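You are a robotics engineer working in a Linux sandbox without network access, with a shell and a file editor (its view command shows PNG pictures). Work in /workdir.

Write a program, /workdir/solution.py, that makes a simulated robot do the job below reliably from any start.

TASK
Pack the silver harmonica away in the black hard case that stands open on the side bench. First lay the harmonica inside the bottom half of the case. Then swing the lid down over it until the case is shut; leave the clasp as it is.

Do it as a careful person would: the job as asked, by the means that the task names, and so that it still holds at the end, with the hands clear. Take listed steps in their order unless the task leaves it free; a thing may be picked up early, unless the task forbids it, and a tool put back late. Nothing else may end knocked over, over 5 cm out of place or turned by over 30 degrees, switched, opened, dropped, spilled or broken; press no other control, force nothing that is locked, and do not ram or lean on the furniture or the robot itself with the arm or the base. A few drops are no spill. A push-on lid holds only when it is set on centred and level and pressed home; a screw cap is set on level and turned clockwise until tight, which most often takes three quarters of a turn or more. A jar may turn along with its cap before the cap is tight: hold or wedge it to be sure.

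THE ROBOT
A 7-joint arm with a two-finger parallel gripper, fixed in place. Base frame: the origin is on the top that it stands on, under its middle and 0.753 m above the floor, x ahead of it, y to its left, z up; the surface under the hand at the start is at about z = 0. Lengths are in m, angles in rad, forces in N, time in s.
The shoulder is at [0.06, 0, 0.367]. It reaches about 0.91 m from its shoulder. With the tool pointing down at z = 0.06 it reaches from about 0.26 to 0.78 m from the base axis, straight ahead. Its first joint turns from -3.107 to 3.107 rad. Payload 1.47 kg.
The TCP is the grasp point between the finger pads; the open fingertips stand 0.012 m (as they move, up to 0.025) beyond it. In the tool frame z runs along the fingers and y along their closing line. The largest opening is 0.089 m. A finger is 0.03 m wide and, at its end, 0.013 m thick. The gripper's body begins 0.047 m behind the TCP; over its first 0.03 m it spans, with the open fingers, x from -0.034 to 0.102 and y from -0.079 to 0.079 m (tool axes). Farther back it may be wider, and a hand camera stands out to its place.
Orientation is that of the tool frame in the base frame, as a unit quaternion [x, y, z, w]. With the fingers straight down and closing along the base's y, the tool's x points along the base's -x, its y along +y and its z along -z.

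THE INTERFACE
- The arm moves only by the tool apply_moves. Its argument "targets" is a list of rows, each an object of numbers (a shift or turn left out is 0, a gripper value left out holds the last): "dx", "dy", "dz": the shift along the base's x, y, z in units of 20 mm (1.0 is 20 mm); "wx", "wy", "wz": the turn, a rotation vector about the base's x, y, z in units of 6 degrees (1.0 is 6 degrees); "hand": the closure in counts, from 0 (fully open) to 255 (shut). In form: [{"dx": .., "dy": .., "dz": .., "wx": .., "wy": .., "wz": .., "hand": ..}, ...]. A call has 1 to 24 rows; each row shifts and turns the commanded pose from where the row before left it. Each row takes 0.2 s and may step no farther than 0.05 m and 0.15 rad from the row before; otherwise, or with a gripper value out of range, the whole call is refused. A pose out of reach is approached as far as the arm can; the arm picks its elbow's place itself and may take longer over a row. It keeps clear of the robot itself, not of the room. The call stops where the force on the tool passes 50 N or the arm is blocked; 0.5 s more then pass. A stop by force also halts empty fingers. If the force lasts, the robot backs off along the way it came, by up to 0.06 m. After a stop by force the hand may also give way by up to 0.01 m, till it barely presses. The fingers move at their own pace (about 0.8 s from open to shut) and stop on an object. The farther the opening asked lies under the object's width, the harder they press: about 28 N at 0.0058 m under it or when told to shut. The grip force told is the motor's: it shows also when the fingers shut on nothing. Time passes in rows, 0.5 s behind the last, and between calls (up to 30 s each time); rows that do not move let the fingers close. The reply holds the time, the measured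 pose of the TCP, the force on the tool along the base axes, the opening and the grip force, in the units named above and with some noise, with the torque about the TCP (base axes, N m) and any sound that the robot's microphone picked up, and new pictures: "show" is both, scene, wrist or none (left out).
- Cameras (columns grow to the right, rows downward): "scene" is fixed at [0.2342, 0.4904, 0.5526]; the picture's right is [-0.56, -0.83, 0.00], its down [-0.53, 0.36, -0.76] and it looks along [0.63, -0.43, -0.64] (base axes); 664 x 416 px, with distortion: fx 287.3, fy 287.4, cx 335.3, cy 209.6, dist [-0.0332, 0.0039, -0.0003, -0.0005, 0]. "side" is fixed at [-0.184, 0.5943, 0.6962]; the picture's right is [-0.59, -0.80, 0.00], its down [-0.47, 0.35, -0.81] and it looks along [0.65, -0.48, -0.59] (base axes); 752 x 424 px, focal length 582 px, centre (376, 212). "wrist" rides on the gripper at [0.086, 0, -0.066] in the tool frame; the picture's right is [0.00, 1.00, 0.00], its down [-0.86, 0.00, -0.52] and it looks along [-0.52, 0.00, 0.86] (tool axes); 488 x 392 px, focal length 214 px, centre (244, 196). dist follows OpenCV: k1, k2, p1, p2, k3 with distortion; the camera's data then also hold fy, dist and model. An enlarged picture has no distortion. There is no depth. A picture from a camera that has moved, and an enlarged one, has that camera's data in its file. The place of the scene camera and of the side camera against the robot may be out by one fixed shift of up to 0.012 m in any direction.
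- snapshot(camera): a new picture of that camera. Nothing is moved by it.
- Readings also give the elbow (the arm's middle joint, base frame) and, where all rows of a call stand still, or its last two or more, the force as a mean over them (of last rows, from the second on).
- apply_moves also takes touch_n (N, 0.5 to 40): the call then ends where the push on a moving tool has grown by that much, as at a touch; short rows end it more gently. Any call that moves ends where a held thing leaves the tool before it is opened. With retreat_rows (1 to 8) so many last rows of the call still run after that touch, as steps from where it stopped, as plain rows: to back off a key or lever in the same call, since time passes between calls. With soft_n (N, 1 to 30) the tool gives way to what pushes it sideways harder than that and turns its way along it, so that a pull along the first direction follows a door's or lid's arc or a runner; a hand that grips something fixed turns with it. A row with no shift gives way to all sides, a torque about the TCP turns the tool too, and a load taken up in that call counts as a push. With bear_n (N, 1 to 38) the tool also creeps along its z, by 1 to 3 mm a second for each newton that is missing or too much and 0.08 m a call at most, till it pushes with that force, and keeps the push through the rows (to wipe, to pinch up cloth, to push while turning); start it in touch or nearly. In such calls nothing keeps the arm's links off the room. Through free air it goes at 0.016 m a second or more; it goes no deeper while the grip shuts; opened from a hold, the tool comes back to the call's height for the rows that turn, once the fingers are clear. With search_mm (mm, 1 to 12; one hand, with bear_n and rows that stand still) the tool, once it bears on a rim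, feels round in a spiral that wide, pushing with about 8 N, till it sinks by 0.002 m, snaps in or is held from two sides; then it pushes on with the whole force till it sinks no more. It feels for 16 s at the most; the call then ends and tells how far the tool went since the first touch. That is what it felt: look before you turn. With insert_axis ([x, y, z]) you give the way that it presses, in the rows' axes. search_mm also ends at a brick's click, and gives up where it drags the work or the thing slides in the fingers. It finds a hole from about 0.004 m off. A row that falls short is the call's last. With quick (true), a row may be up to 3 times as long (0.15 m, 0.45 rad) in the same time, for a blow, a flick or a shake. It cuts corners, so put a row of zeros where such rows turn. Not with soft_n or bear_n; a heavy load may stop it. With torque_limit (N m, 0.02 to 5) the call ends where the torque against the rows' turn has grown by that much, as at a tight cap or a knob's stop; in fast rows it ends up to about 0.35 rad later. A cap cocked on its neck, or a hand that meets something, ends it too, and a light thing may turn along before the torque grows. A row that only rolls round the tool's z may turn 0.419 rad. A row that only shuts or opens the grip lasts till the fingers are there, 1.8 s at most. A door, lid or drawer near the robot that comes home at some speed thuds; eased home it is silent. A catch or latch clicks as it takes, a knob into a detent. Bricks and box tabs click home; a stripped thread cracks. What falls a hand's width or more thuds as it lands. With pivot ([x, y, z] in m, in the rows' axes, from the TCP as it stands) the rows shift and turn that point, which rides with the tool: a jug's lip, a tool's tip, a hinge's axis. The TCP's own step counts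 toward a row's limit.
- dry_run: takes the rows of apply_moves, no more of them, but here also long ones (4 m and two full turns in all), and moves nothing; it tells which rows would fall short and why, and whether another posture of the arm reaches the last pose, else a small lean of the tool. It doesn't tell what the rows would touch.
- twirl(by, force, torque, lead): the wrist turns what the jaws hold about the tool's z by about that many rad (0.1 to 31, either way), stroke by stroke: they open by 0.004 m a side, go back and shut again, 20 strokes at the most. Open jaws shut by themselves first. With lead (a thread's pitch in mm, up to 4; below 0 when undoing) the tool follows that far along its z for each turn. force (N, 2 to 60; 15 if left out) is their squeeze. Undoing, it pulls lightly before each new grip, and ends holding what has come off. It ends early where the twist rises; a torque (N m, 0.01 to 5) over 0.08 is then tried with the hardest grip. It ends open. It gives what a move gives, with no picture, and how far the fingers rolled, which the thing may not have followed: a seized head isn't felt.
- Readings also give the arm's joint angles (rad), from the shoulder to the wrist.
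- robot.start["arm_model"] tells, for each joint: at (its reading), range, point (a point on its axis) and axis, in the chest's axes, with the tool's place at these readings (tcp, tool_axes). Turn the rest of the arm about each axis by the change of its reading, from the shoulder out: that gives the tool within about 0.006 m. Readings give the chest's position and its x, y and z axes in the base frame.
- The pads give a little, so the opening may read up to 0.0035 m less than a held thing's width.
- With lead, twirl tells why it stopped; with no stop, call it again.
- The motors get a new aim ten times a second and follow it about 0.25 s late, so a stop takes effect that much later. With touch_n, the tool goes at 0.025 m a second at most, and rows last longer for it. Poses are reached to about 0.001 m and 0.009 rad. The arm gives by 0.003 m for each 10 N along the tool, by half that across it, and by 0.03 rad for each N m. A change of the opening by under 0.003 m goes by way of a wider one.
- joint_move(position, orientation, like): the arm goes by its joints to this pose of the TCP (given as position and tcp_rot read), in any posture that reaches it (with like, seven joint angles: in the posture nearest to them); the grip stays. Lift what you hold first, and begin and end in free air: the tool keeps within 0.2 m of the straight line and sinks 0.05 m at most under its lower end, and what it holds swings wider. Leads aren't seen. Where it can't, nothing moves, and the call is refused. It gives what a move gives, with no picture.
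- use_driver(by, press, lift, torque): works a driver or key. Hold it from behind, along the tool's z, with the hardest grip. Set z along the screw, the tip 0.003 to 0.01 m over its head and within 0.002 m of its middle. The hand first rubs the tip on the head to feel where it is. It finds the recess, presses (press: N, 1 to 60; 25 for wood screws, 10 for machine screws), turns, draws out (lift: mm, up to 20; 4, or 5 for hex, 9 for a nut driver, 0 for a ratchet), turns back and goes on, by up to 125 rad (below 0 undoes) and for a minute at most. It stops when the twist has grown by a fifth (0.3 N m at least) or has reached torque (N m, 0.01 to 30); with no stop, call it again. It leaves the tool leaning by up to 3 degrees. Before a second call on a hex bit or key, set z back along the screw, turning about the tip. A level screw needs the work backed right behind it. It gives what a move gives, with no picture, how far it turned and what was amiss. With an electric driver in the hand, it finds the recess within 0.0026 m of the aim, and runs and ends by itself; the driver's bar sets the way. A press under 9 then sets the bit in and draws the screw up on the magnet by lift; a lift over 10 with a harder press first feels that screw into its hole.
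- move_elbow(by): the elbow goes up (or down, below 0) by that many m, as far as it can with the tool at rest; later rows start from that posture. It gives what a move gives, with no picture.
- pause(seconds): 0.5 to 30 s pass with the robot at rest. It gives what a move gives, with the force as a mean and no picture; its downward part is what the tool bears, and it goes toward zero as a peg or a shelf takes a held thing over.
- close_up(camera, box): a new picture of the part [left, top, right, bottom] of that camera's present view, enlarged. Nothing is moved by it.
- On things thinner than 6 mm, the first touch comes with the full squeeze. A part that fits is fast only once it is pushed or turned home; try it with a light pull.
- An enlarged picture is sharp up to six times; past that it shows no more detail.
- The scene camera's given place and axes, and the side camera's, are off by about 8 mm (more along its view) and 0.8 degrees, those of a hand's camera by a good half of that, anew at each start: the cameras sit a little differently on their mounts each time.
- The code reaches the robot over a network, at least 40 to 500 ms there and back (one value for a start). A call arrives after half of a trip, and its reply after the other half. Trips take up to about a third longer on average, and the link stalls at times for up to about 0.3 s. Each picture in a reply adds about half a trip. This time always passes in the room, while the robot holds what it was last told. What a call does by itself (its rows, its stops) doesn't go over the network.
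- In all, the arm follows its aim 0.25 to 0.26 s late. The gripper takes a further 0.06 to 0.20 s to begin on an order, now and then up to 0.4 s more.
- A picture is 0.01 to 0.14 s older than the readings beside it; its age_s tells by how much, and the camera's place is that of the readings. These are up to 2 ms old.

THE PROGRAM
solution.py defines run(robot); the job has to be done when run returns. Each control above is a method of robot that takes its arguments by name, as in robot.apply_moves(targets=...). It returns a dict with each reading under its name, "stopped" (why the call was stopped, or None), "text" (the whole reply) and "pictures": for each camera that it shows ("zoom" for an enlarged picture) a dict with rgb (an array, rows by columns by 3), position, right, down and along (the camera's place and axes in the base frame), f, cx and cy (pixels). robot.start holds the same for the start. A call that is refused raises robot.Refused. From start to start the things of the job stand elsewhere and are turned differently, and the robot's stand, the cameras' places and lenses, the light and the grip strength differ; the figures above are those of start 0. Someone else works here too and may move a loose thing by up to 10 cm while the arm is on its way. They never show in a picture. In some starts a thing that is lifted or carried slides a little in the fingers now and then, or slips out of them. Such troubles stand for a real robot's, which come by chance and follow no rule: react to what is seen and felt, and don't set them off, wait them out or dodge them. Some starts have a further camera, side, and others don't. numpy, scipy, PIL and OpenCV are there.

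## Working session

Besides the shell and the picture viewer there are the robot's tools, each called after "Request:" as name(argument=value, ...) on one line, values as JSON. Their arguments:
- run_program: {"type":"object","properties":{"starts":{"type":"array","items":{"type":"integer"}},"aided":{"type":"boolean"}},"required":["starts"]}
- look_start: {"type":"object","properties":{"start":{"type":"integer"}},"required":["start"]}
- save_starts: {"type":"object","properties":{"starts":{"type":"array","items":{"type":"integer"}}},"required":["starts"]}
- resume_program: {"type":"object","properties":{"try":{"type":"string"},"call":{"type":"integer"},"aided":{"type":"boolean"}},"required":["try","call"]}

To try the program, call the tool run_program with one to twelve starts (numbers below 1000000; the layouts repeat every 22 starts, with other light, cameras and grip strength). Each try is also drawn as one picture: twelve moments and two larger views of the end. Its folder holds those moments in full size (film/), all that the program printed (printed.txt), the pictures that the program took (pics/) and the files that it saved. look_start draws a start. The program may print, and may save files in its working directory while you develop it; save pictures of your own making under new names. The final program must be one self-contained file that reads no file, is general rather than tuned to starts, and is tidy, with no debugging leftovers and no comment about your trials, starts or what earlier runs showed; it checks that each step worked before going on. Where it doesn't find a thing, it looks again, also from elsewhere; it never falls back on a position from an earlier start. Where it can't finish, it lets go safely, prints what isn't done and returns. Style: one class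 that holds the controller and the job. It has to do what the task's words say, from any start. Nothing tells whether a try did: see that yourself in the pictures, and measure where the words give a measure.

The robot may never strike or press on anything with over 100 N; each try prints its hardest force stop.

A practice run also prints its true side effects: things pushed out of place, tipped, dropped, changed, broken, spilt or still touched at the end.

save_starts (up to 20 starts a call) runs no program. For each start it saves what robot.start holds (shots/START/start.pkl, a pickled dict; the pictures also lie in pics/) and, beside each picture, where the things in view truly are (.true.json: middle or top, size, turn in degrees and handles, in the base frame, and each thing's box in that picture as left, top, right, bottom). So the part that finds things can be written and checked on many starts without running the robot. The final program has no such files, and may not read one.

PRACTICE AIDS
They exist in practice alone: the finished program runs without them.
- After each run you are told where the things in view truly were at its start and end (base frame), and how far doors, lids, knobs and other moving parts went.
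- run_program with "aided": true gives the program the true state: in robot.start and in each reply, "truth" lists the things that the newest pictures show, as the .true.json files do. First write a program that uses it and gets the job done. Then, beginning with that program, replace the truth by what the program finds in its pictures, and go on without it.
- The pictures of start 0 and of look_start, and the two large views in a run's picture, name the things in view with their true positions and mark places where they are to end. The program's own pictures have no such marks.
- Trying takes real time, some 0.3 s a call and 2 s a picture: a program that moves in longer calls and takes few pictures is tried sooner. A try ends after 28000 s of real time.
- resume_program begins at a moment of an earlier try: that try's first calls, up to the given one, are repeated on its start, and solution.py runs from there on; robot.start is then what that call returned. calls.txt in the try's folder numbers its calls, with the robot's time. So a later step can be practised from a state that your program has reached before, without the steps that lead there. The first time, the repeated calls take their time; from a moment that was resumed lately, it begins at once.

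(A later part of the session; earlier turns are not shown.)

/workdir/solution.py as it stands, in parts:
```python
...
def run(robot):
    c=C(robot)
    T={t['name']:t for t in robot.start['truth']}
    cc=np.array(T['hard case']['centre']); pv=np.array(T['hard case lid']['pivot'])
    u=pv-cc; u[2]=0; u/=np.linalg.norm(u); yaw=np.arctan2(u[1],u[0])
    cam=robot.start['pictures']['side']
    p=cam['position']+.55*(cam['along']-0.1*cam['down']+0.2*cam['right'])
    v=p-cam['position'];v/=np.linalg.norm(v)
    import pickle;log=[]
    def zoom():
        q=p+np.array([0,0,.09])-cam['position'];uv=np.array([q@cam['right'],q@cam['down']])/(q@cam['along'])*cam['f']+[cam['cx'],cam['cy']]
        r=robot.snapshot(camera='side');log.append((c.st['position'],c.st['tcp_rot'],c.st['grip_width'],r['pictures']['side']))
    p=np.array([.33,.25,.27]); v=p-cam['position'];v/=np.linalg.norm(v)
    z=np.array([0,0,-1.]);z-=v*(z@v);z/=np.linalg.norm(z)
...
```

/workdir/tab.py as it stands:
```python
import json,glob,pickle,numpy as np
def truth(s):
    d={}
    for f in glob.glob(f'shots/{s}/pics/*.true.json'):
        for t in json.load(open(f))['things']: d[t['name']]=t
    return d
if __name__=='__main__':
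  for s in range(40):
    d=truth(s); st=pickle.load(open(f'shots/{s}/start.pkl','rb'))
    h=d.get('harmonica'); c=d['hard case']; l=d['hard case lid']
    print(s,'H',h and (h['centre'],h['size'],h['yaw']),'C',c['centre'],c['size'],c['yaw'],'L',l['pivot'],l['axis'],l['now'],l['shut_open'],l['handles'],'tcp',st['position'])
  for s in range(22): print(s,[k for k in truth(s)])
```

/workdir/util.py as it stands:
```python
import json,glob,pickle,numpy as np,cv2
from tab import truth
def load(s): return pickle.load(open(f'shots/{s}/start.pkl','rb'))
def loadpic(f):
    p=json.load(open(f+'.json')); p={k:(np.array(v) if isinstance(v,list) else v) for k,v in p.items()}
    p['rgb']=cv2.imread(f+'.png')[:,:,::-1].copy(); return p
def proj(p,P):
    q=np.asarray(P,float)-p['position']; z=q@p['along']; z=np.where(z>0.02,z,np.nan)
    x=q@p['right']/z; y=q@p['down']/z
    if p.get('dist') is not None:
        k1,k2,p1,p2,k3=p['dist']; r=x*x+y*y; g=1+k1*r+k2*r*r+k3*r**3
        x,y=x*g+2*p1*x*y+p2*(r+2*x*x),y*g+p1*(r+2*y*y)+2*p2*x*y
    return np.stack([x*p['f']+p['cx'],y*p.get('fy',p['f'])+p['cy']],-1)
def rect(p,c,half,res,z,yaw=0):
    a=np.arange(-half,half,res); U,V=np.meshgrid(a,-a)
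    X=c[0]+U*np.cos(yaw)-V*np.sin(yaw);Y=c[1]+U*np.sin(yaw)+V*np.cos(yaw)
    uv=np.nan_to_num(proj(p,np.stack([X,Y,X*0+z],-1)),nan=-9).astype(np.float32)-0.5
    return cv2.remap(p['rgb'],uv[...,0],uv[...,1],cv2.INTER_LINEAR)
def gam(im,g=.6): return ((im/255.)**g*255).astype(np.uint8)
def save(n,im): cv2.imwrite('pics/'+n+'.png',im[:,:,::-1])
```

View /workdir/pics/a.png

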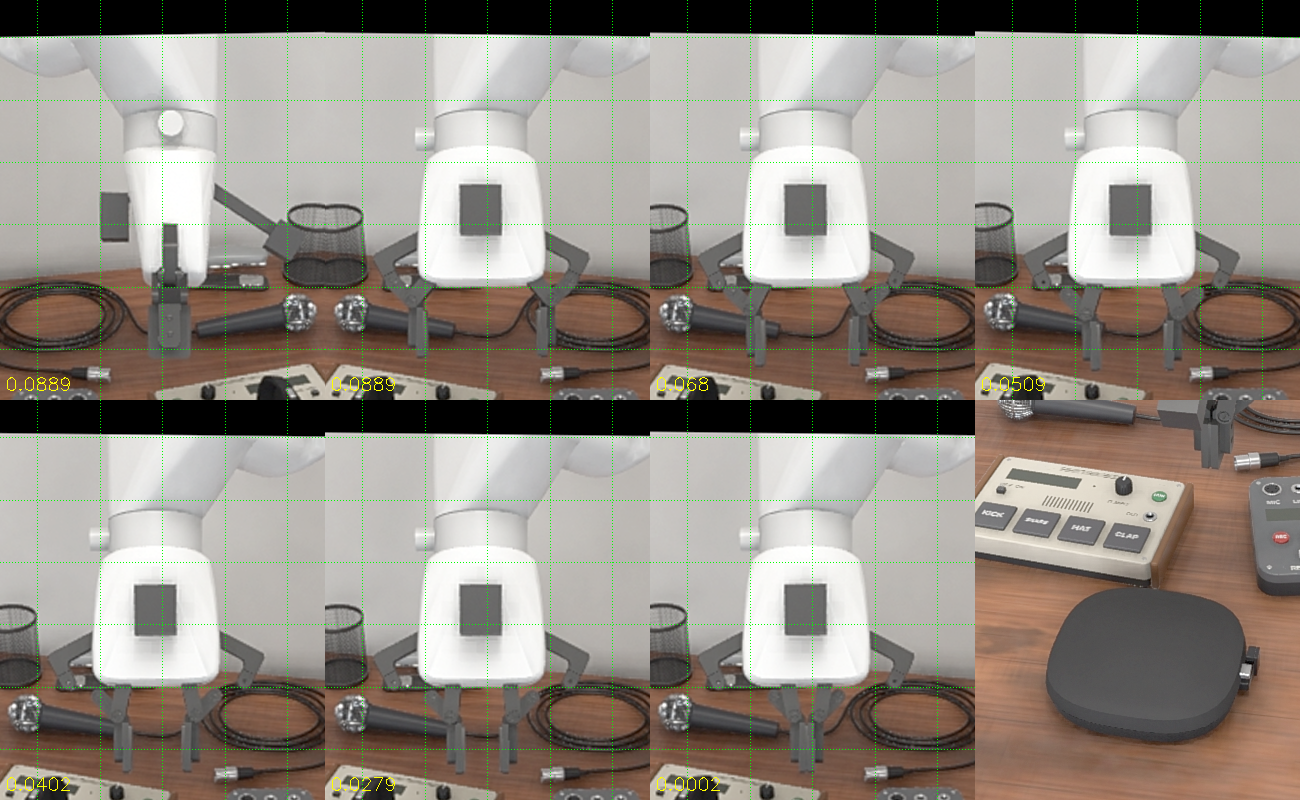

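```bash
cd /workdir; cat > head.py <<'E'
"""Lay the harmonica in the open hard case and swing the lid shut."""
import itertools

import cv2
import numpy as np
from scipy import ndimage, optimize
from scipy.spatial.transform import Rotation

UP = np.array([0.0, 0.0, 1.0])

# The things of the job (m). A case is (x, y, heading of the hinge, lid angle);
# a harmonica is (x, y, heading, width, height, level that it rests on).
HARMONICA = (0.102, 0.028, 0.021)
CASE_HALF = (0.079, 0.076)
CASE_RIM = 0.020
CASE_FLOOR = 0.009
HINGE = 0.082
LID_DEPTH = 0.028
CLUTTER = 0.045

# The robot: its plate (middle, half size), and the hand as balls (x, y, z, radius) in the tool frame.
PLATE = (np.array([0.0, 0.04, 0.085]), np.array([0.135, 0.172, 0.015]))
MAX_OPENING = 0.089
FINGERTIP = 0.025
HAND_BALLS = np.array(
    [(0, side * y, z, r) for side in (-1, 1)
     for y, z, r in ((0.072, -0.068, 0.018), (0.05, -0.05, 0.017), (0.02, -0.078, 0.037), (0.018, -0.12, 0.04))]
    + [(0, 0, -0.165, 0.055), (0, 0, -0.21, 0.052), (0, 0, -0.26, 0.055),
       (-0.038, 0, -0.09, 0.022), (-0.038, 0, -0.112, 0.022), (0.087, 0, -0.07, 0.022), (0.06, 0, -0.1, 0.018)])
CAMERA = np.array([0.086, 0.0, -0.066])
CAMERA_AIM = np.array([-0.33, 0.0, 0.944])


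def heading(angle):
    return np.array([np.cos(angle), np.sin(angle), 0.0])


def wrap(angle):
    return (angle + np.pi) % (2 * np.pi) - np.pi


def turn(vector):
    return Rotation.from_rotvec(vector).as_matrix()


def frame(axes, origin):
    pose = np.eye(4)
    pose[:3, :3], pose[:3, 3] = axes, origin
    return pose


def shifted(pose, shift):
    return frame(pose[:3, :3], pose[:3, 3] + shift)


def placed(pose, points):
    """Points of a frame (or of a stack of frames) in the base frame."""
    return points @ np.swapaxes(pose[..., :3, :3], -1, -2) + pose[..., None, :3, 3]


def hand_axes(yaw, pitch=0.0):
    """Fingers down with the camera side toward yaw; pitch swings the fingers toward that side."""
    return turn(UP * yaw) @ turn([0, -pitch, 0]) @ np.diag([1.0, -1.0, -1.0])


def glide(start, end, steps, spin=None):
    """Even steps from one pose to another; spin is the turn about the vertical, which may exceed a half turn."""
    spin = 0.0 if spin is None else spin
    rest = Rotation.from_matrix(turn(-UP * spin) @ end[:3, :3] @ start[:3, :3].T).as_rotvec()
    share = np.arange(1, steps + 1)[:, None] / steps
    poses = np.tile(np.eye(4), (steps, 1, 1))
    poses[:, :3, :3] = turn(share * UP * spin) @ turn(share * rest) @ start[:3, :3]
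    poses[:, :3, 3] = start[:3, 3] + share * (end[:3, 3] - start[:3, 3])
    return poses


def box_distance(points, middle, half):
    out = np.abs(points - middle) - half
    return np.linalg.norm(np.maximum(out, 0), axis=-1) + np.minimum(out.max(axis=-1), 0)


def case_frame(case):
    """Origin under the middle of the bottom half, x toward the hinge."""
    return frame(turn(UP * case[2]), [case[0], case[1], 0.0])


def lid_frame(case):
    """Origin on the hinge; the lid lies along -x and bulges along z."""
    return case_frame(case) @ frame(turn([0, case[3], 0]), [HINGE, 0.0, CASE_RIM])


def harmonica_frame(harmonica):
    x, y, yaw, _, height, level = harmonica
    return frame(turn(UP * yaw), [x, y, level + height / 2])

E
cat > arm.py <<'E'

class HarmonicaPacker:
    """The arm's controller and the job that it does."""

    def __init__(self, robot):
        self.robot = robot
        self.state = robot.start
        self.model = {key: np.array(value) for key, value in robot.start["arm_model"].items()}
        self.chest = np.array(robot.start["chest position"])
        self.shoulder = self.chest + self.model["point"][0]
        self.has_side = "side" in robot.start["pictures"]
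        self.case = None
        self.harmonica = None

    # ---- The arm's model ----

    def forward(self, joints):
        """Tool poses, joint points and joint axes for a stack of joint angles."""
        axes = np.tile(np.eye(3), (len(joints), 1, 1))
        shift = np.zeros((len(joints), 3))
        points, directions = [], []
        for index, change in enumerate((joints - self.model["at"]).T):
            point = axes @ self.model["point"][index] + shift
            direction = axes @ self.model["axis"][index]
            step = turn(direction * change[:, None])
            axes, shift = step @ axes, np.einsum("nij,nj->ni", step, shift - point) + point
            points.append(point + self.chest)
            directions.append(direction)
        tool = np.tile(np.eye(4), (len(joints), 1, 1))
        tool[:, :3, :3] = axes @ self.model["tool_axes"].T
        tool[:, :3, 3] = axes @ self.model["tcp"] + shift + self.chest
        return tool, np.stack(points, 1), np.stack(directions, 1)

    def inverse(self, poses, seeds=None, rounds=40):
        """Elbow-up joint angles for a stack of poses, and whether each is reached with room to spare."""
        low, high = self.model["range"].T + [[0.08], [-0.08]]
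        low[3] = 0.62
        if seeds is None:
            out = poses[:, :3, 3] - self.shoulder
            joints = np.tile([0.0, 0.3, 0.0, 1.7, 0.0, 1.1, 0.0], (len(poses), 1))
            joints[:, 0] = np.arctan2(out[:, 1], out[:, 0])
            joints[:, 6] = wrap(joints[:, 0] - np.arctan2(poses[:, 1, 0], poses[:, 0, 0]))
        else:
            joints = seeds.copy()
        for count in range(rounds + 1):
            tool, points, directions = self.forward(joints)
            twist = Rotation.from_matrix(poses[:, :3, :3] @ np.swapaxes(tool[:, :3, :3], 1, 2)).as_rotvec()
            error = np.hstack([poses[:, :3, 3] - tool[:, :3, 3], 0.3 * twist])
            if count == rounds:
                break
            rates = np.concatenate([np.cross(directions, tool[:, None, :3, 3] - points), 0.3 * directions], 2)
            pull = -0.3 * joints * [0, 0, 1, 0, 0.1, 0, 0] * (count < rounds - 2)
            need = error - np.einsum("njk,nj->nk", rates, pull)
            normal = np.swapaxes(rates, 1, 2) @ rates + 1e-4 * np.eye(6)
            step = pull + (rates @ np.linalg.solve(normal, need[..., None]))[..., 0]
            joints += step / np.maximum(1, np.abs(step).max(1, keepdims=True) / 0.4)
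            joints[:, :6] = np.clip(joints[:, :6], low[:6], high[:6])
        if seeds is None:
            joints[:, 6] = wrap(joints[:, 6])
        return joints, (np.linalg.norm(error, axis=1) < 0.002) & (np.abs(joints[:, 6]) < high[6])

    def balls(self, joints, opening, load=None):
        """The arm, the hand, the fingers and a load (given in the tool frame) as balls: centres and radii."""
        tool, points, _ = self.forward(joints)
        fingers = [(0, side * (opening / 2 + 0.004), z, 0.015) for side in (-1, 1) for z in (-0.03, -0.01, 0.012)]
        hand = np.vstack([HAND_BALLS, fingers])
        if load is not None:
            along = placed(load, np.outer(np.linspace(-0.04, 0.04, 4), [1, 0, 0]))
            hand = np.vstack([hand, np.c_[along, np.full(4, 0.018)]])
        share = np.linspace(0, 1, 6)[:, None]
        links = [points[:, None, a] + share * (points[:, None, b] - points[:, None, a]) for a, b in ((1, 3), (3, 5))]
        return np.concatenate(links + [placed(tool, hand[:, :3])], 1), np.r_[np.full(12, 0.065), hand[:, 3]]

    def clearance(self, joints, opening, load=None, lid=True):
        """The least gap between the robot and the lid, its own plate and column, and what lies on the bench."""
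        centres, radii = self.balls(joints, opening, load)
        gaps = box_distance(centres, *PLATE) - radii
        column = np.r_[self.shoulder[:2], 0.25]
        gaps[:, 12:] = np.minimum(gaps, box_distance(centres, column, [0.0, 0.0, 0.15]) - radii - 0.075)[:, 12:]
        body = 12 + len(HAND_BALLS)
        gaps[:, :body] = np.minimum(gaps, centres[..., 2] - radii - CASE_RIM)[:, :body]
        if lid and self.case is not None:
            local = placed(np.linalg.inv(lid_frame(self.case)), centres)
            half = np.array([HINGE + 0.002, CASE_HALF[1], LID_DEPTH / 2])
            gaps = np.minimum(gaps, box_distance(local, half * [-1, 0, 1], half) - radii)
        return gaps.min(1)

    def trace(self, paths, seeds, opening, load=None, lid=True):
        """Follow a stack of paths in the model: the least gap on each (-1 if out of reach), first and last joints."""
        paths = np.asarray(paths)
        if seeds is not None:
            seeds = np.broadcast_to(seeds, (len(paths), 7))
        joints, reached = self.inverse(paths[:, 0], seeds)
        first = joints.copy()
        gaps = np.where(reached, self.clearance(joints, opening, load, lid), -1.0)
        for index in range(1, paths.shape[1]):
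            alive = np.flatnonzero(gaps > 0)
            if len(alive):
                joints[alive], reached = self.inverse(paths[alive, index], joints[alive], rounds=7)
                here = self.clearance(joints[alive], opening, load, lid)
                gaps[alive] = np.minimum(gaps[alive], np.where(reached, here, -1.0))
        return gaps, first, joints

    @staticmethod
    def ranked(gaps, costs, wanted=0.025, least=0.008):
        """Indices of the usable choices, best first; a gap under the wanted one costs extra."""
        total = np.asarray(costs) + 100 * np.maximum(wanted - gaps, 0)
        return [index for index in np.argsort(total) if gaps[index] >= least]

    # ---- Moving ----

    @property
    def tool(self):
        return frame(Rotation.from_quat(self.state["tcp_rot"]).as_matrix(), self.state["position"])

    @property
    def joints(self):
        return np.array(self.state["joint angles"])

    def rows(self, poses, stride=None):
        """Rows that lead through the poses, cut into steps no longer than stride if that is given."""
        rows, last = [], self.tool
        for pose in poses:
            shift = pose[:3, 3] - last[:3, 3]
            twist = Rotation.from_matrix(pose[:3, :3] @ last[:3, :3].T).as_rotvec()
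            steps = 1 if stride is None else int(max(np.linalg.norm(shift) / stride, np.linalg.norm(twist) / 0.12)) + 1
            values = np.r_[shift / 0.02, np.degrees(twist) / 6] / steps
            rows += [dict(zip(("dx", "dy", "dz", "wx", "wy", "wz"), values.tolist()))] * steps
            last = pose
        return rows

    def move(self, poses, stride=0.03, **options):
        """Go through the poses and come to rest; False if the arm stopped or fell short."""
        rows = self.rows(poses, stride) + [{"dz": 0.0}] * 2
        for first in range(0, len(rows), 24):
            self.state = self.robot.apply_moves(targets=rows[first:first + 24], **options)
            if self.state["stopped"]:
                return False
        return np.linalg.norm(self.tool[:3, 3] - poses[-1][:3, 3]) < 0.008

    def can_follow(self, poses):
        return "fall short:" not in self.robot.dry_run(targets=self.rows(poses))["text"]

    def set_opening(self, opening):
        counts = float(np.clip(255 * (1 - opening / MAX_OPENING), 0, 255))
        self.state = self.robot.apply_moves(targets=[{"hand": counts}] * 3)

    def rise(self, height):
        """Take the hand up to this height by a way that keeps clear of the lid."""
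        tool = self.tool
        if tool[2, 3] >= height - 0.01:
            return
        outward = (tool[:3, 3] - self.shoulder) * [1, 1, 0]
        ways = [0 * UP, -0.2 * outward, 0.4 * outward, -0.15 * tool[:3, 2] * [1, 1, 0]]
        paths = [glide(tool, shifted(tool, way + UP * (height - tool[2, 3])), 8) for way in ways]
        gaps, _, _ = self.trace(paths, self.joints, self.state["grip_width"])
        best = np.argmax(np.minimum(gaps, 0.02) - 0.001 * np.arange(len(ways)))
        self.move(paths[best][-1:])

    def travel(self, pose, joints):
        """Go to a pose in the given posture, by way of a height that clears the lid; False if refused."""
        self.rise(0.27)
        try:
            self.state = self.robot.joint_move(
                position=pose[:3, 3].tolist(), orientation=Rotation.from_matrix(pose[:3, :3]).as_quat().tolist(),
                like=joints.tolist())
        except self.robot.Refused:
            return False
        return not self.state["stopped"] and self.move([pose])

    # ---- Planning ----

    def plan_views(self, target, distance):
        """Poses and postures, best first, from which the hand's camera sees the target past the lid."""
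        azimuth = np.arctan2(*(target - self.shoulder)[1::-1])
        poses, costs = [], []
        for swing, pitch in itertools.product(np.radians(range(-150, 151, 30)), np.radians(range(-10, 61, 10))):
            axes = hand_axes(azimuth + swing, pitch)
            sight = axes @ CAMERA_AIM
            back = max(distance, (0.26 + (axes @ CAMERA)[2] - target[2]) / -sight[2])
            eye = target - back * sight
            hidden = 0.0
            if self.case is not None:
                line = placed(np.linalg.inv(lid_frame(self.case)), np.linspace(target, eye, 20))
                half = np.array([HINGE, CASE_HALF[1], LID_DEPTH / 2])
                hidden = max(0.0, 0.075 - box_distance(line, half * [-1, 0, 1], half).min())
            poses.append(frame(axes, eye - axes @ CAMERA))
            costs.append(0.15 * abs(swing) + 0.3 * abs(pitch) + 2 * np.arccos(-sight[2]) ** 2 + 20 * hidden)
        gaps, joints, _ = self.trace(np.array(poses)[:, None], None, MAX_OPENING)
        costs += 2 * np.maximum(joints[:, 3] - 2.6, 0) + np.maximum(-0.5 - joints[:, 1], 0)
        return [(poses[index], joints[index]) for index in self.ranked(gaps, costs, 0.05, 0.03)]

    def grasp_pose(self, harmonica, flip, pitch, offset, skew):
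        """The hand across the harmonica, offset along it, with the fingertips just over what it rests on."""
        x, y, yaw, _, _, level = harmonica
        axes = hand_axes(yaw + flip + skew, pitch)
        origin = np.array([x, y, 0.0]) + offset * heading(yaw + flip) - 0.018 * axes[:, 2]
        origin[2] = level + 0.003 + FINGERTIP * np.cos(pitch) + 0.015 * abs(np.sin(pitch))
        return frame(axes, origin)

    def load_pose(self, harmonica, grasp, flip, offset, skew):
        """The harmonica in the tool frame, once the closing fingers have squared it up."""
        body = harmonica_frame(harmonica)
        yaw = harmonica[2] + flip
        middle = body[:3, 3] + offset * (heading(yaw) - heading(yaw + skew))
        return np.linalg.inv(grasp) @ frame(turn(UP * (yaw + skew)), middle)

    @staticmethod
    def grasp_opening(harmonica, skew):
        return min(MAX_OPENING, (harmonica[3] + 0.03 * abs(np.sin(skew))) / np.cos(skew) + 0.024)

    def plan_grasps(self, harmonica):
        """Grasps, best first, that the arm reaches from above and that let it lay the harmonica in the case."""
        for skews in ([0], [-20, 20], [-35, 35], [-50, 50]):
            choices = list(itertools.product(
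                (0.0, np.pi), np.radians(range(-20, 56, 5)), (0, -0.012, 0.012, -0.024, 0.024, -0.034, 0.034),
                np.radians(skews)))
            opening = self.grasp_opening(harmonica, choices[0][3])
            grasps = [self.grasp_pose(harmonica, *choice) for choice in choices]
            paths = [glide(shifted(grasp, UP * (0.31 - grasp[2, 3])), grasp, 8) for grasp in grasps]
            gaps, first, last = self.trace(paths, None, opening)
            costs = [2 * abs(pitch) + (pitch < 0) * 0.2 + 25 * abs(offset) for _, pitch, offset, _ in choices]
            costs += 0.1 * np.abs(last[:, 6]) + 2 * np.maximum(0.9 - last[:, 3], 0)
            for index in self.ranked(gaps, costs)[:12]:
                flip, _, offset, skew = choices[index]
                load = self.load_pose(harmonica, grasps[index], flip, offset, skew)
                if self.plan_places(load, harmonica[4]):
                    yield choices[index], paths[index][0], first[index]

    def plan_places(self, load, height):
        """Tool poses and their costs, best first, that lay the load flat near the middle of the case."""
        poses, costs = [], []
        for yaw, back, aside in itertools.product(np.radians(range(0, 360, 15)), (0, 0.01, 0.02), (0, -0.01, 0.01)):
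            spot = frame(turn(UP * yaw), [-back, aside, CASE_FLOOR + height / 2])
            room = self.room_in_case(spot)
            if room > 0.009:
                poses.append(case_frame(self.case) @ spot @ np.linalg.inv(load))
                costs.append(10 * np.hypot(back, aside) + 60 * max(0.018 - room, 0))
        paths = [glide(shifted(pose, 0.09 * UP), pose, 3) for pose in poses]
        gaps, _, last = self.trace(paths, None, 0.045)
        costs += 100 * np.maximum(0.025 - gaps, 0) + np.abs(last[:, 2]) + 0.2 * np.abs(last[:, 4])
        return [(poses[index], costs[index]) for index in np.argsort(costs) if gaps[index] >= 0.008]

    @staticmethod
    def room_in_case(spot):
        """The least gap between the case's wall and a harmonica whose frame is given in the case frame."""
        corners = placed(spot, np.array([(a, b, 0) for a in (-0.5, 0.5) for b in (-0.5, 0.5)]) * HARMONICA)
        inner = np.array(CASE_HALF) - 0.006
        return (1 - (np.abs(corners[:, :2] / inner) ** 3).sum(1).max() ** (1 / 3)) * inner.min()

    def plan_carries(self, start, joints, load, places):
        """Paths, best first, that take the load to one of the places, low over the bench and round the lid."""
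        paths, costs = [], []
        for place, cost in places:
            spin = Rotation.from_matrix(place[:3, :3] @ start[:3, :3].T).as_rotvec()[2]
            middle = (start[:3, 3] + place[:3, 3]) / 2
            ring = [place[:3, 3] + 0.19 * heading(self.case[2] + angle) for angle in np.radians([60, -60, 100, -100])]
            for whole, via, share, lift in itertools.product(
                    (spin, spin - 2 * np.pi * np.sign(spin)), [middle] + ring, (0.5, 1.0), (0.05, 0.11, 0.21)):
                lifted = shifted(start, lift * UP)
                over = shifted(place, UP * max(lifted[2, 3] - place[2, 3], 0.04))
                between = frame(turn(UP * whole * share) @ start[:3, :3], [*via[:2], lifted[2, 3]])
                path = np.vstack([glide(start, lifted, 2), glide(lifted, between, 10, whole * share),
                                  glide(between, over, 8, whole * (1 - share)), glide(over, place, 3)])
                length = np.linalg.norm(np.diff(path[:, :2, 3], axis=0), axis=1).sum()
                paths.append(path)
                costs.append(cost + 8 * lift + 2 * length + 0.15 * abs(whole) + self.hazard(path, load))
        gaps, _, _ = self.trace(np.array(paths)[:, :-2], joints, HARMONICA[1], load)
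        return [paths[index] for index in self.ranked(gaps, costs)]

    def plan_swings(self):
        """Paths and first postures, best first, on which the shut fingertips push the lid down from behind."""
        opened = self.case[3]
        base = case_frame(self.case)
        angles = np.linspace(opened + 0.42, 0.27, 14)
        paths, costs = [], []
        for yaw, lean, aside, radius in itertools.product(
                np.radians(range(0, 360, 30)), np.radians([0, 15, 30]), (0, -0.025, 0.025), (0.14, 0.125)):
            path = []
            for angle in angles:
                axes = turn([0, -lean * min(angle, 1.57) / 1.57, 0]) @ hand_axes(yaw)
                tip = np.array([HINGE - radius * np.cos(angle), aside, CASE_RIM + radius * np.sin(angle)])
                path.append(base @ frame(axes, tip - FINGERTIP * axes[:, 2]))
            entry = glide(shifted(path[0], UP * (0.32 - path[0][2, 3])), path[0], 4)
            paths.append(np.vstack([entry, path[1:], [shifted(path[-1], -0.02 * UP)]]))
            costs.append(2 * lean + 20 * abs(aside) + 10 * (0.14 - radius) + 0.1 * abs(np.sin(2 * yaw)))
        paths = np.array(paths)
        entry_gaps, first, behind = self.trace(paths[:, :4], None, 0.0)
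        gaps, _, _ = self.trace(paths[:, 4:], behind, 0.0, lid=False)
        costs += 0.1 * np.abs(first[:, 6]) + 2 * np.maximum(behind[:, 3] - 2.8, 0)
        usable = self.ranked(np.minimum(entry_gaps + 0.008, gaps), costs, least=0.012)
        return [(paths[index], first[index]) for index in usable]

E
cat > offl.py <<'E'
import sys,time,numpy as np
from util import *
exec(open('head.py').read()+open('arm.py').read())
def tcase(T):
    c=np.array(T['hard case']['centre']);l=T['hard case lid'];p=np.array(l['pivot']);yaw=np.radians(T['hard case']['yaw']+90)
    m=(p+c+0.0865*heading(yaw))/2-HINGE*heading(yaw)
    return np.array([m[0],m[1],yaw,np.radians(l['now'])])
def tharm(T):
    h=T['harmonica'];return np.array([*h['centre'][:2],np.radians(h['yaw']),.028,.021,0])
class R: pass
if __name__=='__main__':
  HarmonicaPacker.hazard=lambda s,p,l:0
  for s in map(int,sys.argv[1:]):
    r=R();r.start=load(s);P=HarmonicaPacker(r);T=truth(s);P.case=tcase(T);h=tharm(T)
    t=time.time();g=next(P.plan_grasps(h),None);t1=time.time()-t
    if g is None: print(s,'NO GRASP');continue
    (flip,pitch,off,skew),top,q=g;G=P.grasp_pose(h,*g[0]);L=P.load_pose(h,G,flip,off,skew)
    gap,_,qg=P.trace([glide(top,G,8)],q,.052)
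    pl=P.plan_places(L,.021);t=time.time();cs=P.plan_carries(G,qg[0],L,pl[:12]);t2=time.time()-t
    t=time.time();sw=P.plan_swings();t3=time.time()-t
    print(s,'pitch %.0f off %.3f skew %.0f gap %.3f'%(np.degrees(pitch),off,np.degrees(skew),gap[0]),qg[0].round(1),'places',len(pl),round(pl[0][1],2),'carries',len(cs),end=' ')
    if cs:
        gap,_,qe=P.trace([cs[0]],qg[0],.028,L);print('z %.2f gap %.3f'%(cs[0][5,2,3],gap[0]),qe[0].round(1),end=' ')
    print('sw',len(sw),sw and (sw[0][0][3,2,2].round(2)),'views',len(P.plan_views(np.r_[P.case[:2],.02],.38)),len(P.plan_views(np.r_[h[:2],.02],.3)),'t %.1f %.1f %.1f'%(t1,t2,t3))
E
python3 offl.py $(seq 0 21)
```

```text
0 pitch 0 off 0.000 skew 0 gap 0.032 [ 0.8  1.  -0.   1.5 -0.   0.7  0.3] places 56 0.0 carries 102 z 0.24 gap 0.023 [ 0.7  0.5 -0.   2.5  0.   0.2  2.6] sw 63 -1.0 views 78 60 t 0.9 3.2 1.8
1 pitch 5 off 0.000 skew 0 gap 0.042 [ 0.9  1.2 -0.   1.  -0.   0.8  0.1] places 53 0.63 carries 204 z 0.08 gap 0.025 [ 1.3  0.4 -0.1  2.6 -0.3  0.1  1.7] sw 63 -1.0 views 74 38 t 0.9 3.8 1.7
2 pitch -5 off 0.000 skew 0 gap 0.025 [ 0.7  1.  -0.   1.4 -0.   0.8 -0.3] places 48 0.04 carries 131 z 0.08 gap 0.019 [0.7 0.5 0.  2.4 0.2 0.2 2.5] sw 70 -1.0 views 75 60 t 0.9 3.1 1.5
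3 pitch 10 off -0.012 skew 0 gap 0.026 [ 0.8  0.6  0.1  2.2  0.4  0.3 -1.7] places 45 0.22 carries 153 z 0.08 gap 0.025 [ 0.7  0.4  0.   2.5  0.2  0.4 -2.8] sw 63 -1.0 views 72 71 t 0.8 2.9 1.7
4 pitch 0 off 0.000 skew 0 gap 0.041 [0.9 1.  0.  1.3 0.  0.8 1.6] places 61 0.0 carries 120 z 0.08 gap 0.027 [ 0.7  0.3 -0.   2.8 -0.  -0.   1.1] sw 63 -1.0 views 72 54 t 0.9 3.1 1.5
5 pitch 25 off 0.000 skew 0 gap 0.040 [ 0.9  1.4  0.1  0.8  0.3  0.6 -0.9] places 42 0.08 carries 243 z 0.08 gap 0.031 [ 0.6  0.6  0.   2.1  0.4  0.8 -2.7] sw 63 -1.0 views 74 25 t 0.5 3.2 1.5
6 pitch 0 off 0.000 skew 0 gap 0.041 [ 0.7  0.9  0.   1.7 -0.   0.6 -0.3] places 44 0.0 carries 184 z 0.08 gap 0.027 [ 1.1  0.3 -0.   2.8  0.   0.   2.6] sw 57 -1.0 views 72 64 t 0.9 3.0 1.5
7 pitch 30 off 0.000 skew 0 gap 0.027 [ 0.7  1.3  0.1  0.9  0.6  0.7 -1.4] places 54 0.04 carries 120 z 0.24 gap -1.000 [ 3.  -0.7 -2.   2.8  0.7 -0.7 -1. ] sw 64 -1.0 views 74 28 t 0.7 3.1 1.6
8 pitch -20 off 0.000 skew 0 gap 0.024 [0.8 1.2 0.  1.1 0.  1.3 0.1] places 38 0.28 carries 0 sw 70 -1.0 views 74 64 t 0.9 1.7 1.7
9 pitch 0 off 0.000 skew 0 gap 0.041 [ 0.9  0.9  0.   1.7  0.   0.6 -1.4] places 61 0.0 carries 207 z 0.08 gap 0.027 [ 1.   0.4 -0.   2.6  0.   0.1 -0.9] sw 69 -1.0 views 72 64 t 1.0 2.9 1.7
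10 pitch 20 off 0.000 skew 0 gap 0.025 [ 1.   1.3 -0.   0.9 -0.3  0.6  0.8] places 54 0.41 carries 123 z 0.24 gap 0.026 [ 1.   0.5 -0.1  2.4 -1.7  0.2  2.3] sw 68 -1.0 views 75 30 t 0.7 3.1 1.7
11 pitch 0 off 0.000 skew 0 gap 0.041 [ 0.8  0.9 -0.   1.7 -0.   0.6 -0.2] places 58 0.0 carries 188 z 0.08 gap 0.027 [ 1.   0.3  0.   2.8 -0.   0.   1.5] sw 65 -1.0 views 72 64 t 1.0 3.7 1.7
12 pitch 20 off 0.000 skew 0 gap 0.042 [-0.8  1.4 -0.   0.7 -0.3  0.9  1.2] places 1 0.87 carries 11 z 0.08 gap 0.023 [-0.7  0.3 -0.1  2.8 -1.2  0.4  3. ] sw 8 -1.0 views 69 30 t 1.4 0.6 1.3
13 pitch 0 off 0.000 skew 0 gap 0.041 [ 1.   0.9  0.   1.6  0.   0.6 -1.4] places 60 0.0 carries 191 z 0.08 gap 0.027 [ 0.7  0.3  0.   2.8  0.  -0.  -1.2] sw 61 -1.0 views 72 63 t 0.9 2.9 1.8
14 pitch 0 off 0.000 skew 0 gap 0.041 [ 0.7  0.8 -0.   1.8 -0.   0.5 -0. ] places 29 0.17 carries 120 z 0.08 gap 0.023 [ 1.   0.3 -0.   2.8 -0.1 -0.  -1.9] sw 39 -1.0 views 72 70 t 0.9 3.2 1.7
15 pitch 25 off -0.024 skew 0 gap 0.014 [ 0.7  1.4  0.1  0.7  0.4  0.9 -1.4] places 55 0.07 carries 139 z 0.08 gap 0.033 [ 1.2  0.6 -0.2  2.5  0.4 -0.4  0.2] sw 63 -1.0 views 71 25 t 0.8 2.9 1.6
16 NO GRASP
17 pitch 40 off 0.000 skew 0 gap 0.033 [ 0.   1.5 -0.1  0.7 -0.5  0.3  0.8] places 30 0.08 carries 228 z 0.08 gap 0.030 [ 0.4  0.6 -0.   2.2 -0.3  1.   3. ] sw 6 -0.97 views 72 15 t 0.8 3.8 1.5
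18 pitch 25 off 0.000 skew 0 gap 0.040 [ 0.7  1.3  0.1  0.9  0.4  0.6 -1. ] places 30 0.1 carries 223 z 0.08 gap 0.031 [ 0.6  0.4  0.   2.5  0.5  0.6 -2.9] sw 3 -0.97 views 72 25 t 0.9 3.7 1.4
19 pitch 35 off 0.000 skew 0 gap 0.036 [ 0.9  1.4  0.1  0.8  0.2  0.3 -0.4] places 44 0.07 carries 231 z 0.08 gap 0.035 [ 0.7  0.6  0.   2.1  0.2  1.  -3. ] sw 64 -1.0 views 72 19 t 0.7 3.6 1.7
20 pitch 20 off 0.000 skew 0 gap 0.042 [ 0.8  1.3  0.   0.8  0.4  0.9 -1.3] places 48 0.2 carries 189 z 0.08 gap 0.026 [ 1.9  0.6 -0.5  2.6  0.6 -0.1  0.8] sw 63 -1.0 views 74 32 t 0.8 3.4 1.2
21 pitch 5 off 0.000 skew 0 gap 0.042 [ 0.9  1.2  0.   1.   0.1  0.8 -0.6] places 51 0.6 carries 160 z 0.08 gap 0.025 [ 0.9  0.4  0.   2.7  0.  -0.  -0. ] sw 66 -1.0 views 74 40 t 0.6 2.6 1.5
```

```bash
cd /workdir; python3 - <<'E'
s=open('arm.py').read()
a=s.index('    def trace(');b=s.index('    @staticmethod\n    def ranked')
s=s[:a]+'''    def trace(self, paths, seeds, opening, load=None, lid=True):
        """Follow a stack of paths in the model.

        Gives the least gap on each (-1 if out of reach), how awkward it is, and the first and last joint angles.
        """
        paths = np.asarray(paths)
        if seeds is not None:
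            seeds = np.broadcast_to(seeds, (len(paths), 7))
        joints, reached = self.inverse(paths[:, 0], seeds)
        first = joints.copy()
        gaps = np.where(reached, self.clearance(joints, opening, load, lid), -1.0)
        strain = self.strain(joints)
        for index in range(1, paths.shape[1]):
            alive = np.flatnonzero(gaps > 0)
            if len(alive):
                joints[alive], reached = self.inverse(paths[alive, index], joints[alive], rounds=7)
                here = self.clearance(joints[alive], opening, load, lid)
                gaps[alive] = np.minimum(gaps[alive], np.where(reached, here, -1.0))
                strain = np.maximum(strain, self.strain(joints))
        return gaps, strain, first, joints

    @staticmethod
    def strain(joints):
        """A cost for postures with the elbow aside, the arm folded or stretched, or the wrist wound up."""
        _, back, aside, bend, twist, _, roll = joints.T
        return (2 * np.abs(aside) + 0.3 * np.abs(twist) + 0.05 * np.abs(roll) + 2 * np.maximum(np.abs(roll) - 2.8, 0)
                + 3 * np.maximum(bend - 2.8, 0) + 2 * np.maximum(0.9 - bend, 0) + np.maximum(-0.5 - back, 0))

'''+s[b:]
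s=s.replace("gaps, _, _ = self.trace(paths, self.joints, self.state[\"grip_width\"])","gaps = self.trace(paths, self.joints, self.state[\"grip_width\"])[0]")
s=s.replace('''        gaps, joints, _ = self.trace(np.array(poses)[:, None], None, MAX_OPENING)
        costs += 2 * np.maximum(joints[:, 3] - 2.6, 0) + np.maximum(-0.5 - joints[:, 1], 0)
        return [(poses[index], joints[index]) for index in self.ranked(gaps, costs, 0.05, 0.03)]''','''        gaps, strain, joints, _ = self.trace(np.array(poses)[:, None], None, MAX_OPENING)
        return [(poses[index], joints[index]) for index in self.ranked(gaps, costs + strain, 0.05, 0.03)]''')
a=s.index('    def plan_grasps(');b=s.index('    @staticmethod\n    def room_in_case')
s=s[:a]+'''    def plan_grasps(self, harmonica):
        """Grasps, best first, that the arm reaches from above and that let it lay the harmonica in the case."""
        for skews in ([0], [-20, 20], [-35, 35], [-50, 50]):
            choices = list(itertools.product(
                (0.0, np.pi), np.radians(range(-20, 56, 5)), (0, -0.012, 0.012, -0.024, 0.024, -0.034, 0.034),
                np.radians(skews)))
            grasps = [self.grasp_pose(harmonica, *choice) for choice in choices]
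            paths = [glide(shifted(grasp, UP * (0.31 - grasp[2, 3])), grasp, 8) for grasp in grasps]
            gaps, strain, first, _ = self.trace(paths, None, self.grasp_opening(harmonica, choices[0][3]))
            costs = strain + [2 * abs(pitch) + 30 * abs(offset) for _, pitch, offset, _ in choices]
            totals, laying = {}, {}
            for index in self.ranked(gaps, costs):
                flip, pitch, offset, skew = choices[index]
                if (flip, pitch) not in laying and len(laying) < 10:
                    load = self.load_pose(harmonica, grasps[index], flip, offset, skew)
                    laying[flip, pitch] = self.plan_places(load, harmonica[4])
                    if laying[flip, pitch]:
                        totals[index] = costs[index] + self.tightness(gaps[index]) + laying[flip, pitch][0][1]
            for index in sorted(totals, key=totals.get):
                yield choices[index], paths[index][0], first[index]

    def plan_places(self, load, height):
        """Tool poses and their costs, best first, that lay the load down near the middle of the case."""
        poses, costs = [], []
        for yaw, (back, aside), roll in itertools.product(
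                np.radians(range(0, 360, 15)), ((0, 0), (0.01, 0), (0.02, 0), (0.008, 0.01), (0.008, -0.01)),
                (0, -0.17, 0.17)):
            middle = [-back, aside, CASE_FLOOR + height / 2 + 0.018 * abs(roll)]
            spot = frame(turn(UP * yaw) @ turn([roll, 0, 0]), middle)
            room = self.room_in_case(spot)
            if room > 0.008:
                poses.append(case_frame(self.case) @ spot @ np.linalg.inv(load))
                costs.append(10 * np.hypot(back, aside) + 60 * max(0.018 - room, 0) + 4 * abs(roll))
        gaps, strain, _, _ = self.trace([[pose, shifted(pose, 0.05 * UP)] for pose in poses], None, 0.045)
        costs += strain
        return [(poses[index], costs[index] + self.tightness(gaps[index])) for index in self.ranked(gaps, costs)]

'''+s[b:]
a=s.index('    @staticmethod\n    def ranked');b=s.index('    # ---- Moving')
s=s[:a]+'''    @staticmethod
    def tightness(gaps, wanted=0.025):
        return 100 * np.maximum(wanted - gaps, 0)

    def ranked(self, gaps, costs, wanted=0.025, least=0.008):
        """Indices of the usable choices, best first; a gap under the wanted one costs extra."""
        return [index for index in np.argsort(costs + self.tightness(gaps, wanted)) if gaps[index] >= least]

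'''+s[b:]
a=s.index('    def plan_carries(');b=s.index('    def plan_swings')
s=s[:a]+'''    def plan_carries(self, start, joints, load, places):
        """Paths, best first, that take the load to one of the places, low over the bench and round the lid."""
        detours = [[]] + [[(ahead, side * aside) for ahead, aside in corners] for side in (-1, 1) for corners in (
            [(-0.03, 0.15)], [(0.05, 0.2)], [(0.17, 0.19), (0.02, 0.17)], [(0.2, 0.23), (0.0, 0.21)])]
        share = np.linspace(0, 1, 17)
        paths, costs = [], []
        for (place, cost), detour, lift in itertools.product(places, detours, (0.05, 0.12, 0.21)):
            corners = placed(case_frame(self.case), np.array([(*corner, 0) for corner in detour]).reshape(-1, 3))
            corners = np.vstack([start[:3, 3], corners, place[:3, 3]])[:, :2]
            run = np.r_[0, np.cumsum(np.linalg.norm(np.diff(corners, axis=0), axis=1) + 1e-6)]
            track = np.c_[np.interp(share * run[-1], run, corners[:, 0]), np.interp(share * run[-1], run, corners[:, 1])]
            level = max(start[2, 3] + lift, place[2, 3] + 0.04)
            spin = Rotation.from_matrix(place[:3, :3] @ start[:3, :3].T).as_rotvec()[2]
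            for whole, order in itertools.product((spin, spin - np.copysign(2 * np.pi, spin)), (0, 1, 2)):
                turns = np.vstack([[start], glide(start, place, 48, whole)])
                progress = (np.minimum(1.6 * share, 1), share, np.maximum(1.6 * share - 0.6, 0))[order]
                across = turns[np.round(48 * progress).astype(int)]
                across[:, :2, 3], across[:, 2, 3] = track, level
                path = np.vstack([glide(start, across[0], 3)[:-1], across, glide(across[-1], place, 3)])
                paths.append(path)
                costs.append(cost + 8 * lift + 2 * run[-1] + 0.15 * abs(whole) + self.hazard(path, load))
        order = np.argsort(costs)
        for first in range(0, len(order), 400):
            batch = order[first:first + 400]
            gaps, strain, _, _ = self.trace(np.array(paths)[batch, :-1], joints, HARMONICA[1], load)
            totals = np.array(costs)[batch] + strain
            yield from (paths[batch[index]] for index in self.ranked(gaps, totals)[:6])

'''+s[b:]
s=s.replace('''        entry_gaps, first, behind = self.trace(paths[:, :4], None, 0.0)
        gaps, _, _ = self.trace(paths[:, 4:], behind, 0.0, lid=False)
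        costs += 0.1 * np.abs(first[:, 6]) + 2 * np.maximum(behind[:, 3] - 2.8, 0)
''','''        entry_gaps, entry_strain, first, behind = self.trace(paths[:, :4], None, 0.0)
        gaps, strain, _, _ = self.trace(paths[:, 4:], behind, 0.0, lid=False)
        costs += np.maximum(entry_strain, strain)
''')
open('arm.py','w').write(s)
s=open('offl.py').read()
a=s.index("    gap,_,qg")
s=s[:a]+'''    gap,st,_,qg=P.trace([glide(top,G,8)],q,.052)
    pl=P.plan_places(L,.021);t=time.time();cs=next(P.plan_carries(G,qg[0],L,pl[:8]),None);t2=time.time()-t
    t=time.time();sw=P.plan_swings();t3=time.time()-t
    print(s,'pitch %.0f off %.3f skew %.0f gap %.3f st %.1f'%(np.degrees(pitch),off,np.degrees(skew),gap[0],st[0]),'places',len(pl),round(pl[0][1],2),end=' ')
    if cs is not None:
        gap,st,_,qe=P.trace([cs],qg[0],.028,L);print('z %.2f gap %.3f st %.1f'%(cs[5,2,3],gap[0],st[0]),qe[0].round(1),end=' ')
    print('sw',len(sw),sw and (sw[0][0][3,2,2].round(2)),'t %.1f %.1f %.1f'%(t1,t2,t3))
'''
open('offl.py','w').write(s)
E
OMP_NUM_THREADS=1 python3 offl.py $(seq 0 10) > o1 & OMP_NUM_THREADS=1 python3 offl.py $(seq 11 21) > o2; wait; cat o1 o2
```

```text
0 pitch 0 off 0.000 skew 0 gap 0.032 st 0.0 places 146 0.13 z 0.08 gap 0.026 st 0.2 [ 0.7  0.5 -0.   2.5  0.   0.2  2.6] sw 63 -1.0 t 5.1 3.1 1.8
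1 pitch 5 off 0.000 skew 0 gap 0.042 st 0.0 places 128 0.81 z 0.08 gap 0.025 st 0.2 [ 1.1  0.4  0.1  2.7  0.1 -0.  -0.4] sw 63 -1.0 t 4.9 3.5 1.7
2 pitch -5 off 0.000 skew 0 gap 0.025 st 0.0 places 140 0.22 z 0.08 gap 0.025 st 0.3 [0.8 0.5 0.  2.4 0.2 0.1 2.4] sw 70 -1.0 t 4.7 3.1 1.9
3 pitch 0 off 0.024 skew 0 gap 0.023 st 0.1 places 146 0.04 z 0.08 gap 0.023 st 0.1 [ 0.7  0.4  0.   2.7 -0.   0.1  1.6] sw 63 -1.0 t 5.2 3.7 1.7
4 pitch 0 off 0.000 skew 0 gap 0.041 st 0.1 places 157 0.32 z 0.08 gap 0.027 st 0.3 [ 0.7  0.3 -0.   2.8 -0.  -0.   1.1] sw 63 -1.0 t 4.2 3.4 1.5
5 pitch -20 off 0.012 skew 0 gap 0.026 st 0.5 places 142 0.02 z 0.08 gap 0.025 st 0.4 [0.7 0.6 0.  2.1 0.1 0.8 0.2] sw 63 -1.0 t 4.2 3.0 1.4
6 pitch 0 off 0.000 skew 0 gap 0.041 st 0.0 places 114 0.22 z 0.08 gap 0.027 st 0.3 [ 1.1  0.3 -0.   2.8  0.   0.   2.6] sw 57 -1.0 t 4.7 3.3 1.7
7 pitch 30 off 0.000 skew 0 gap 0.027 st 0.4 places 109 0.22 z 0.08 gap 0.023 st 0.5 [ 0.9  0.7  0.   2.7 -0.2 -0.8 -0.1] sw 64 -1.0 t 4.6 3.4 1.7
8 pitch -20 off 0.000 skew 0 gap 0.024 st 0.0 places 128 0.57 sw 70 -1.0 t 3.0 3.2 1.7
9 pitch 0 off 0.000 skew 0 gap 0.041 st 0.1 places 153 0.04 z 0.08 gap 0.027 st 0.1 [ 1.   0.4 -0.   2.6  0.   0.1 -0.9] sw 69 -1.0 t 4.8 3.0 1.6
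10 pitch -20 off 0.000 skew 0 gap 0.025 st 0.3 places 124 0.55 z 0.08 gap 0.035 st 0.4 [ 1.   0.5  0.   2.7  0.  -0.5 -2.7] sw 68 -1.0 t 4.0 3.1 1.6
11 pitch 0 off 0.000 skew 0 gap 0.041 st 0.0 places 138 0.12 z 0.08 gap 0.026 st 0.2 [ 1.   0.3 -0.   2.8  0.   0.   1.5] sw 65 -1.0 t 5.0 3.5 1.7
12 pitch -20 off 0.000 skew 0 gap 0.026 st 0.7 places 65 0.79 z 0.08 gap 0.025 st 0.6 [-0.7  0.3 -0.1  2.8 -0.9  0.4 -0.1] sw 8 -1.0 t 4.5 3.7 1.4
13 pitch 0 off 0.000 skew 0 gap 0.041 st 0.1 places 155 0.3 z 0.08 gap 0.027 st 0.3 [ 0.7  0.3  0.   2.8  0.  -0.  -1.2] sw 61 -1.0 t 5.0 3.8 1.9
14 pitch 0 off 0.000 skew 0 gap 0.041 st 0.0 places 84 0.55 z 0.08 gap 0.025 st 0.2 [ 1.1  0.3 -0.   2.7 -0.2  0.3 -1.7] sw 39 -1.0 t 4.0 3.5 1.8
15 pitch 25 off -0.024 skew 0 gap 0.014 st 0.7 places 130 0.25 z 0.08 gap 0.027 st 1.1 [ 1.   0.8 -0.   1.7 -0.3  1.   2.6] sw 63 -1.0 t 0.9 3.5 1.7
16 pitch -15 off 0.000 skew 0 gap 0.034 st 0.2 places 63 1.05 z 0.08 gap 0.029 st 1.0 [-0.1  0.2  0.1  2.9  1.2  0.3  0. ] sw 0 [] t 5.0 3.6 1.3
17 pitch 35 off -0.012 skew 0 gap 0.036 st 0.6 places 87 0.54 z 0.08 gap 0.034 st 0.7 [ 0.4  0.6 -0.   2.3 -0.3  0.9  2.9] sw 6 -0.97 t 3.5 3.7 1.6
18 pitch -20 off 0.000 skew 0 gap 0.026 st 0.6 places 146 0.03 z 0.08 gap 0.025 st 0.5 [0.7 0.4 0.  2.5 0.2 0.6 0.1] sw 3 -0.97 t 4.5 3.2 1.3
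19 pitch 35 off 0.000 skew 0 gap 0.036 st 0.3 places 89 0.43 z 0.08 gap 0.025 st 1.0 [ 0.6  0.6  0.   2.3  0.6  0.8 -2.8] sw 64 -1.0 t 3.9 3.7 1.6
20 pitch -20 off 0.000 skew 0 gap 0.026 st 0.5 places 143 0.09 z 0.08 gap 0.034 st 0.4 [ 1.1  0.5 -0.   2.3 -0.2  0.7 -0.2] sw 63 -1.0 t 4.8 2.8 1.5
21 pitch -5 off 0.000 skew 0 gap 0.042 st 0.2 places 139 0.34 z 0.08 gap 0.029 st 0.3 [ 1.   0.4 -0.1  2.6 -0.3  0.2 -1.3] sw 66 -1.0 t 4.9 3.2 1.8
```

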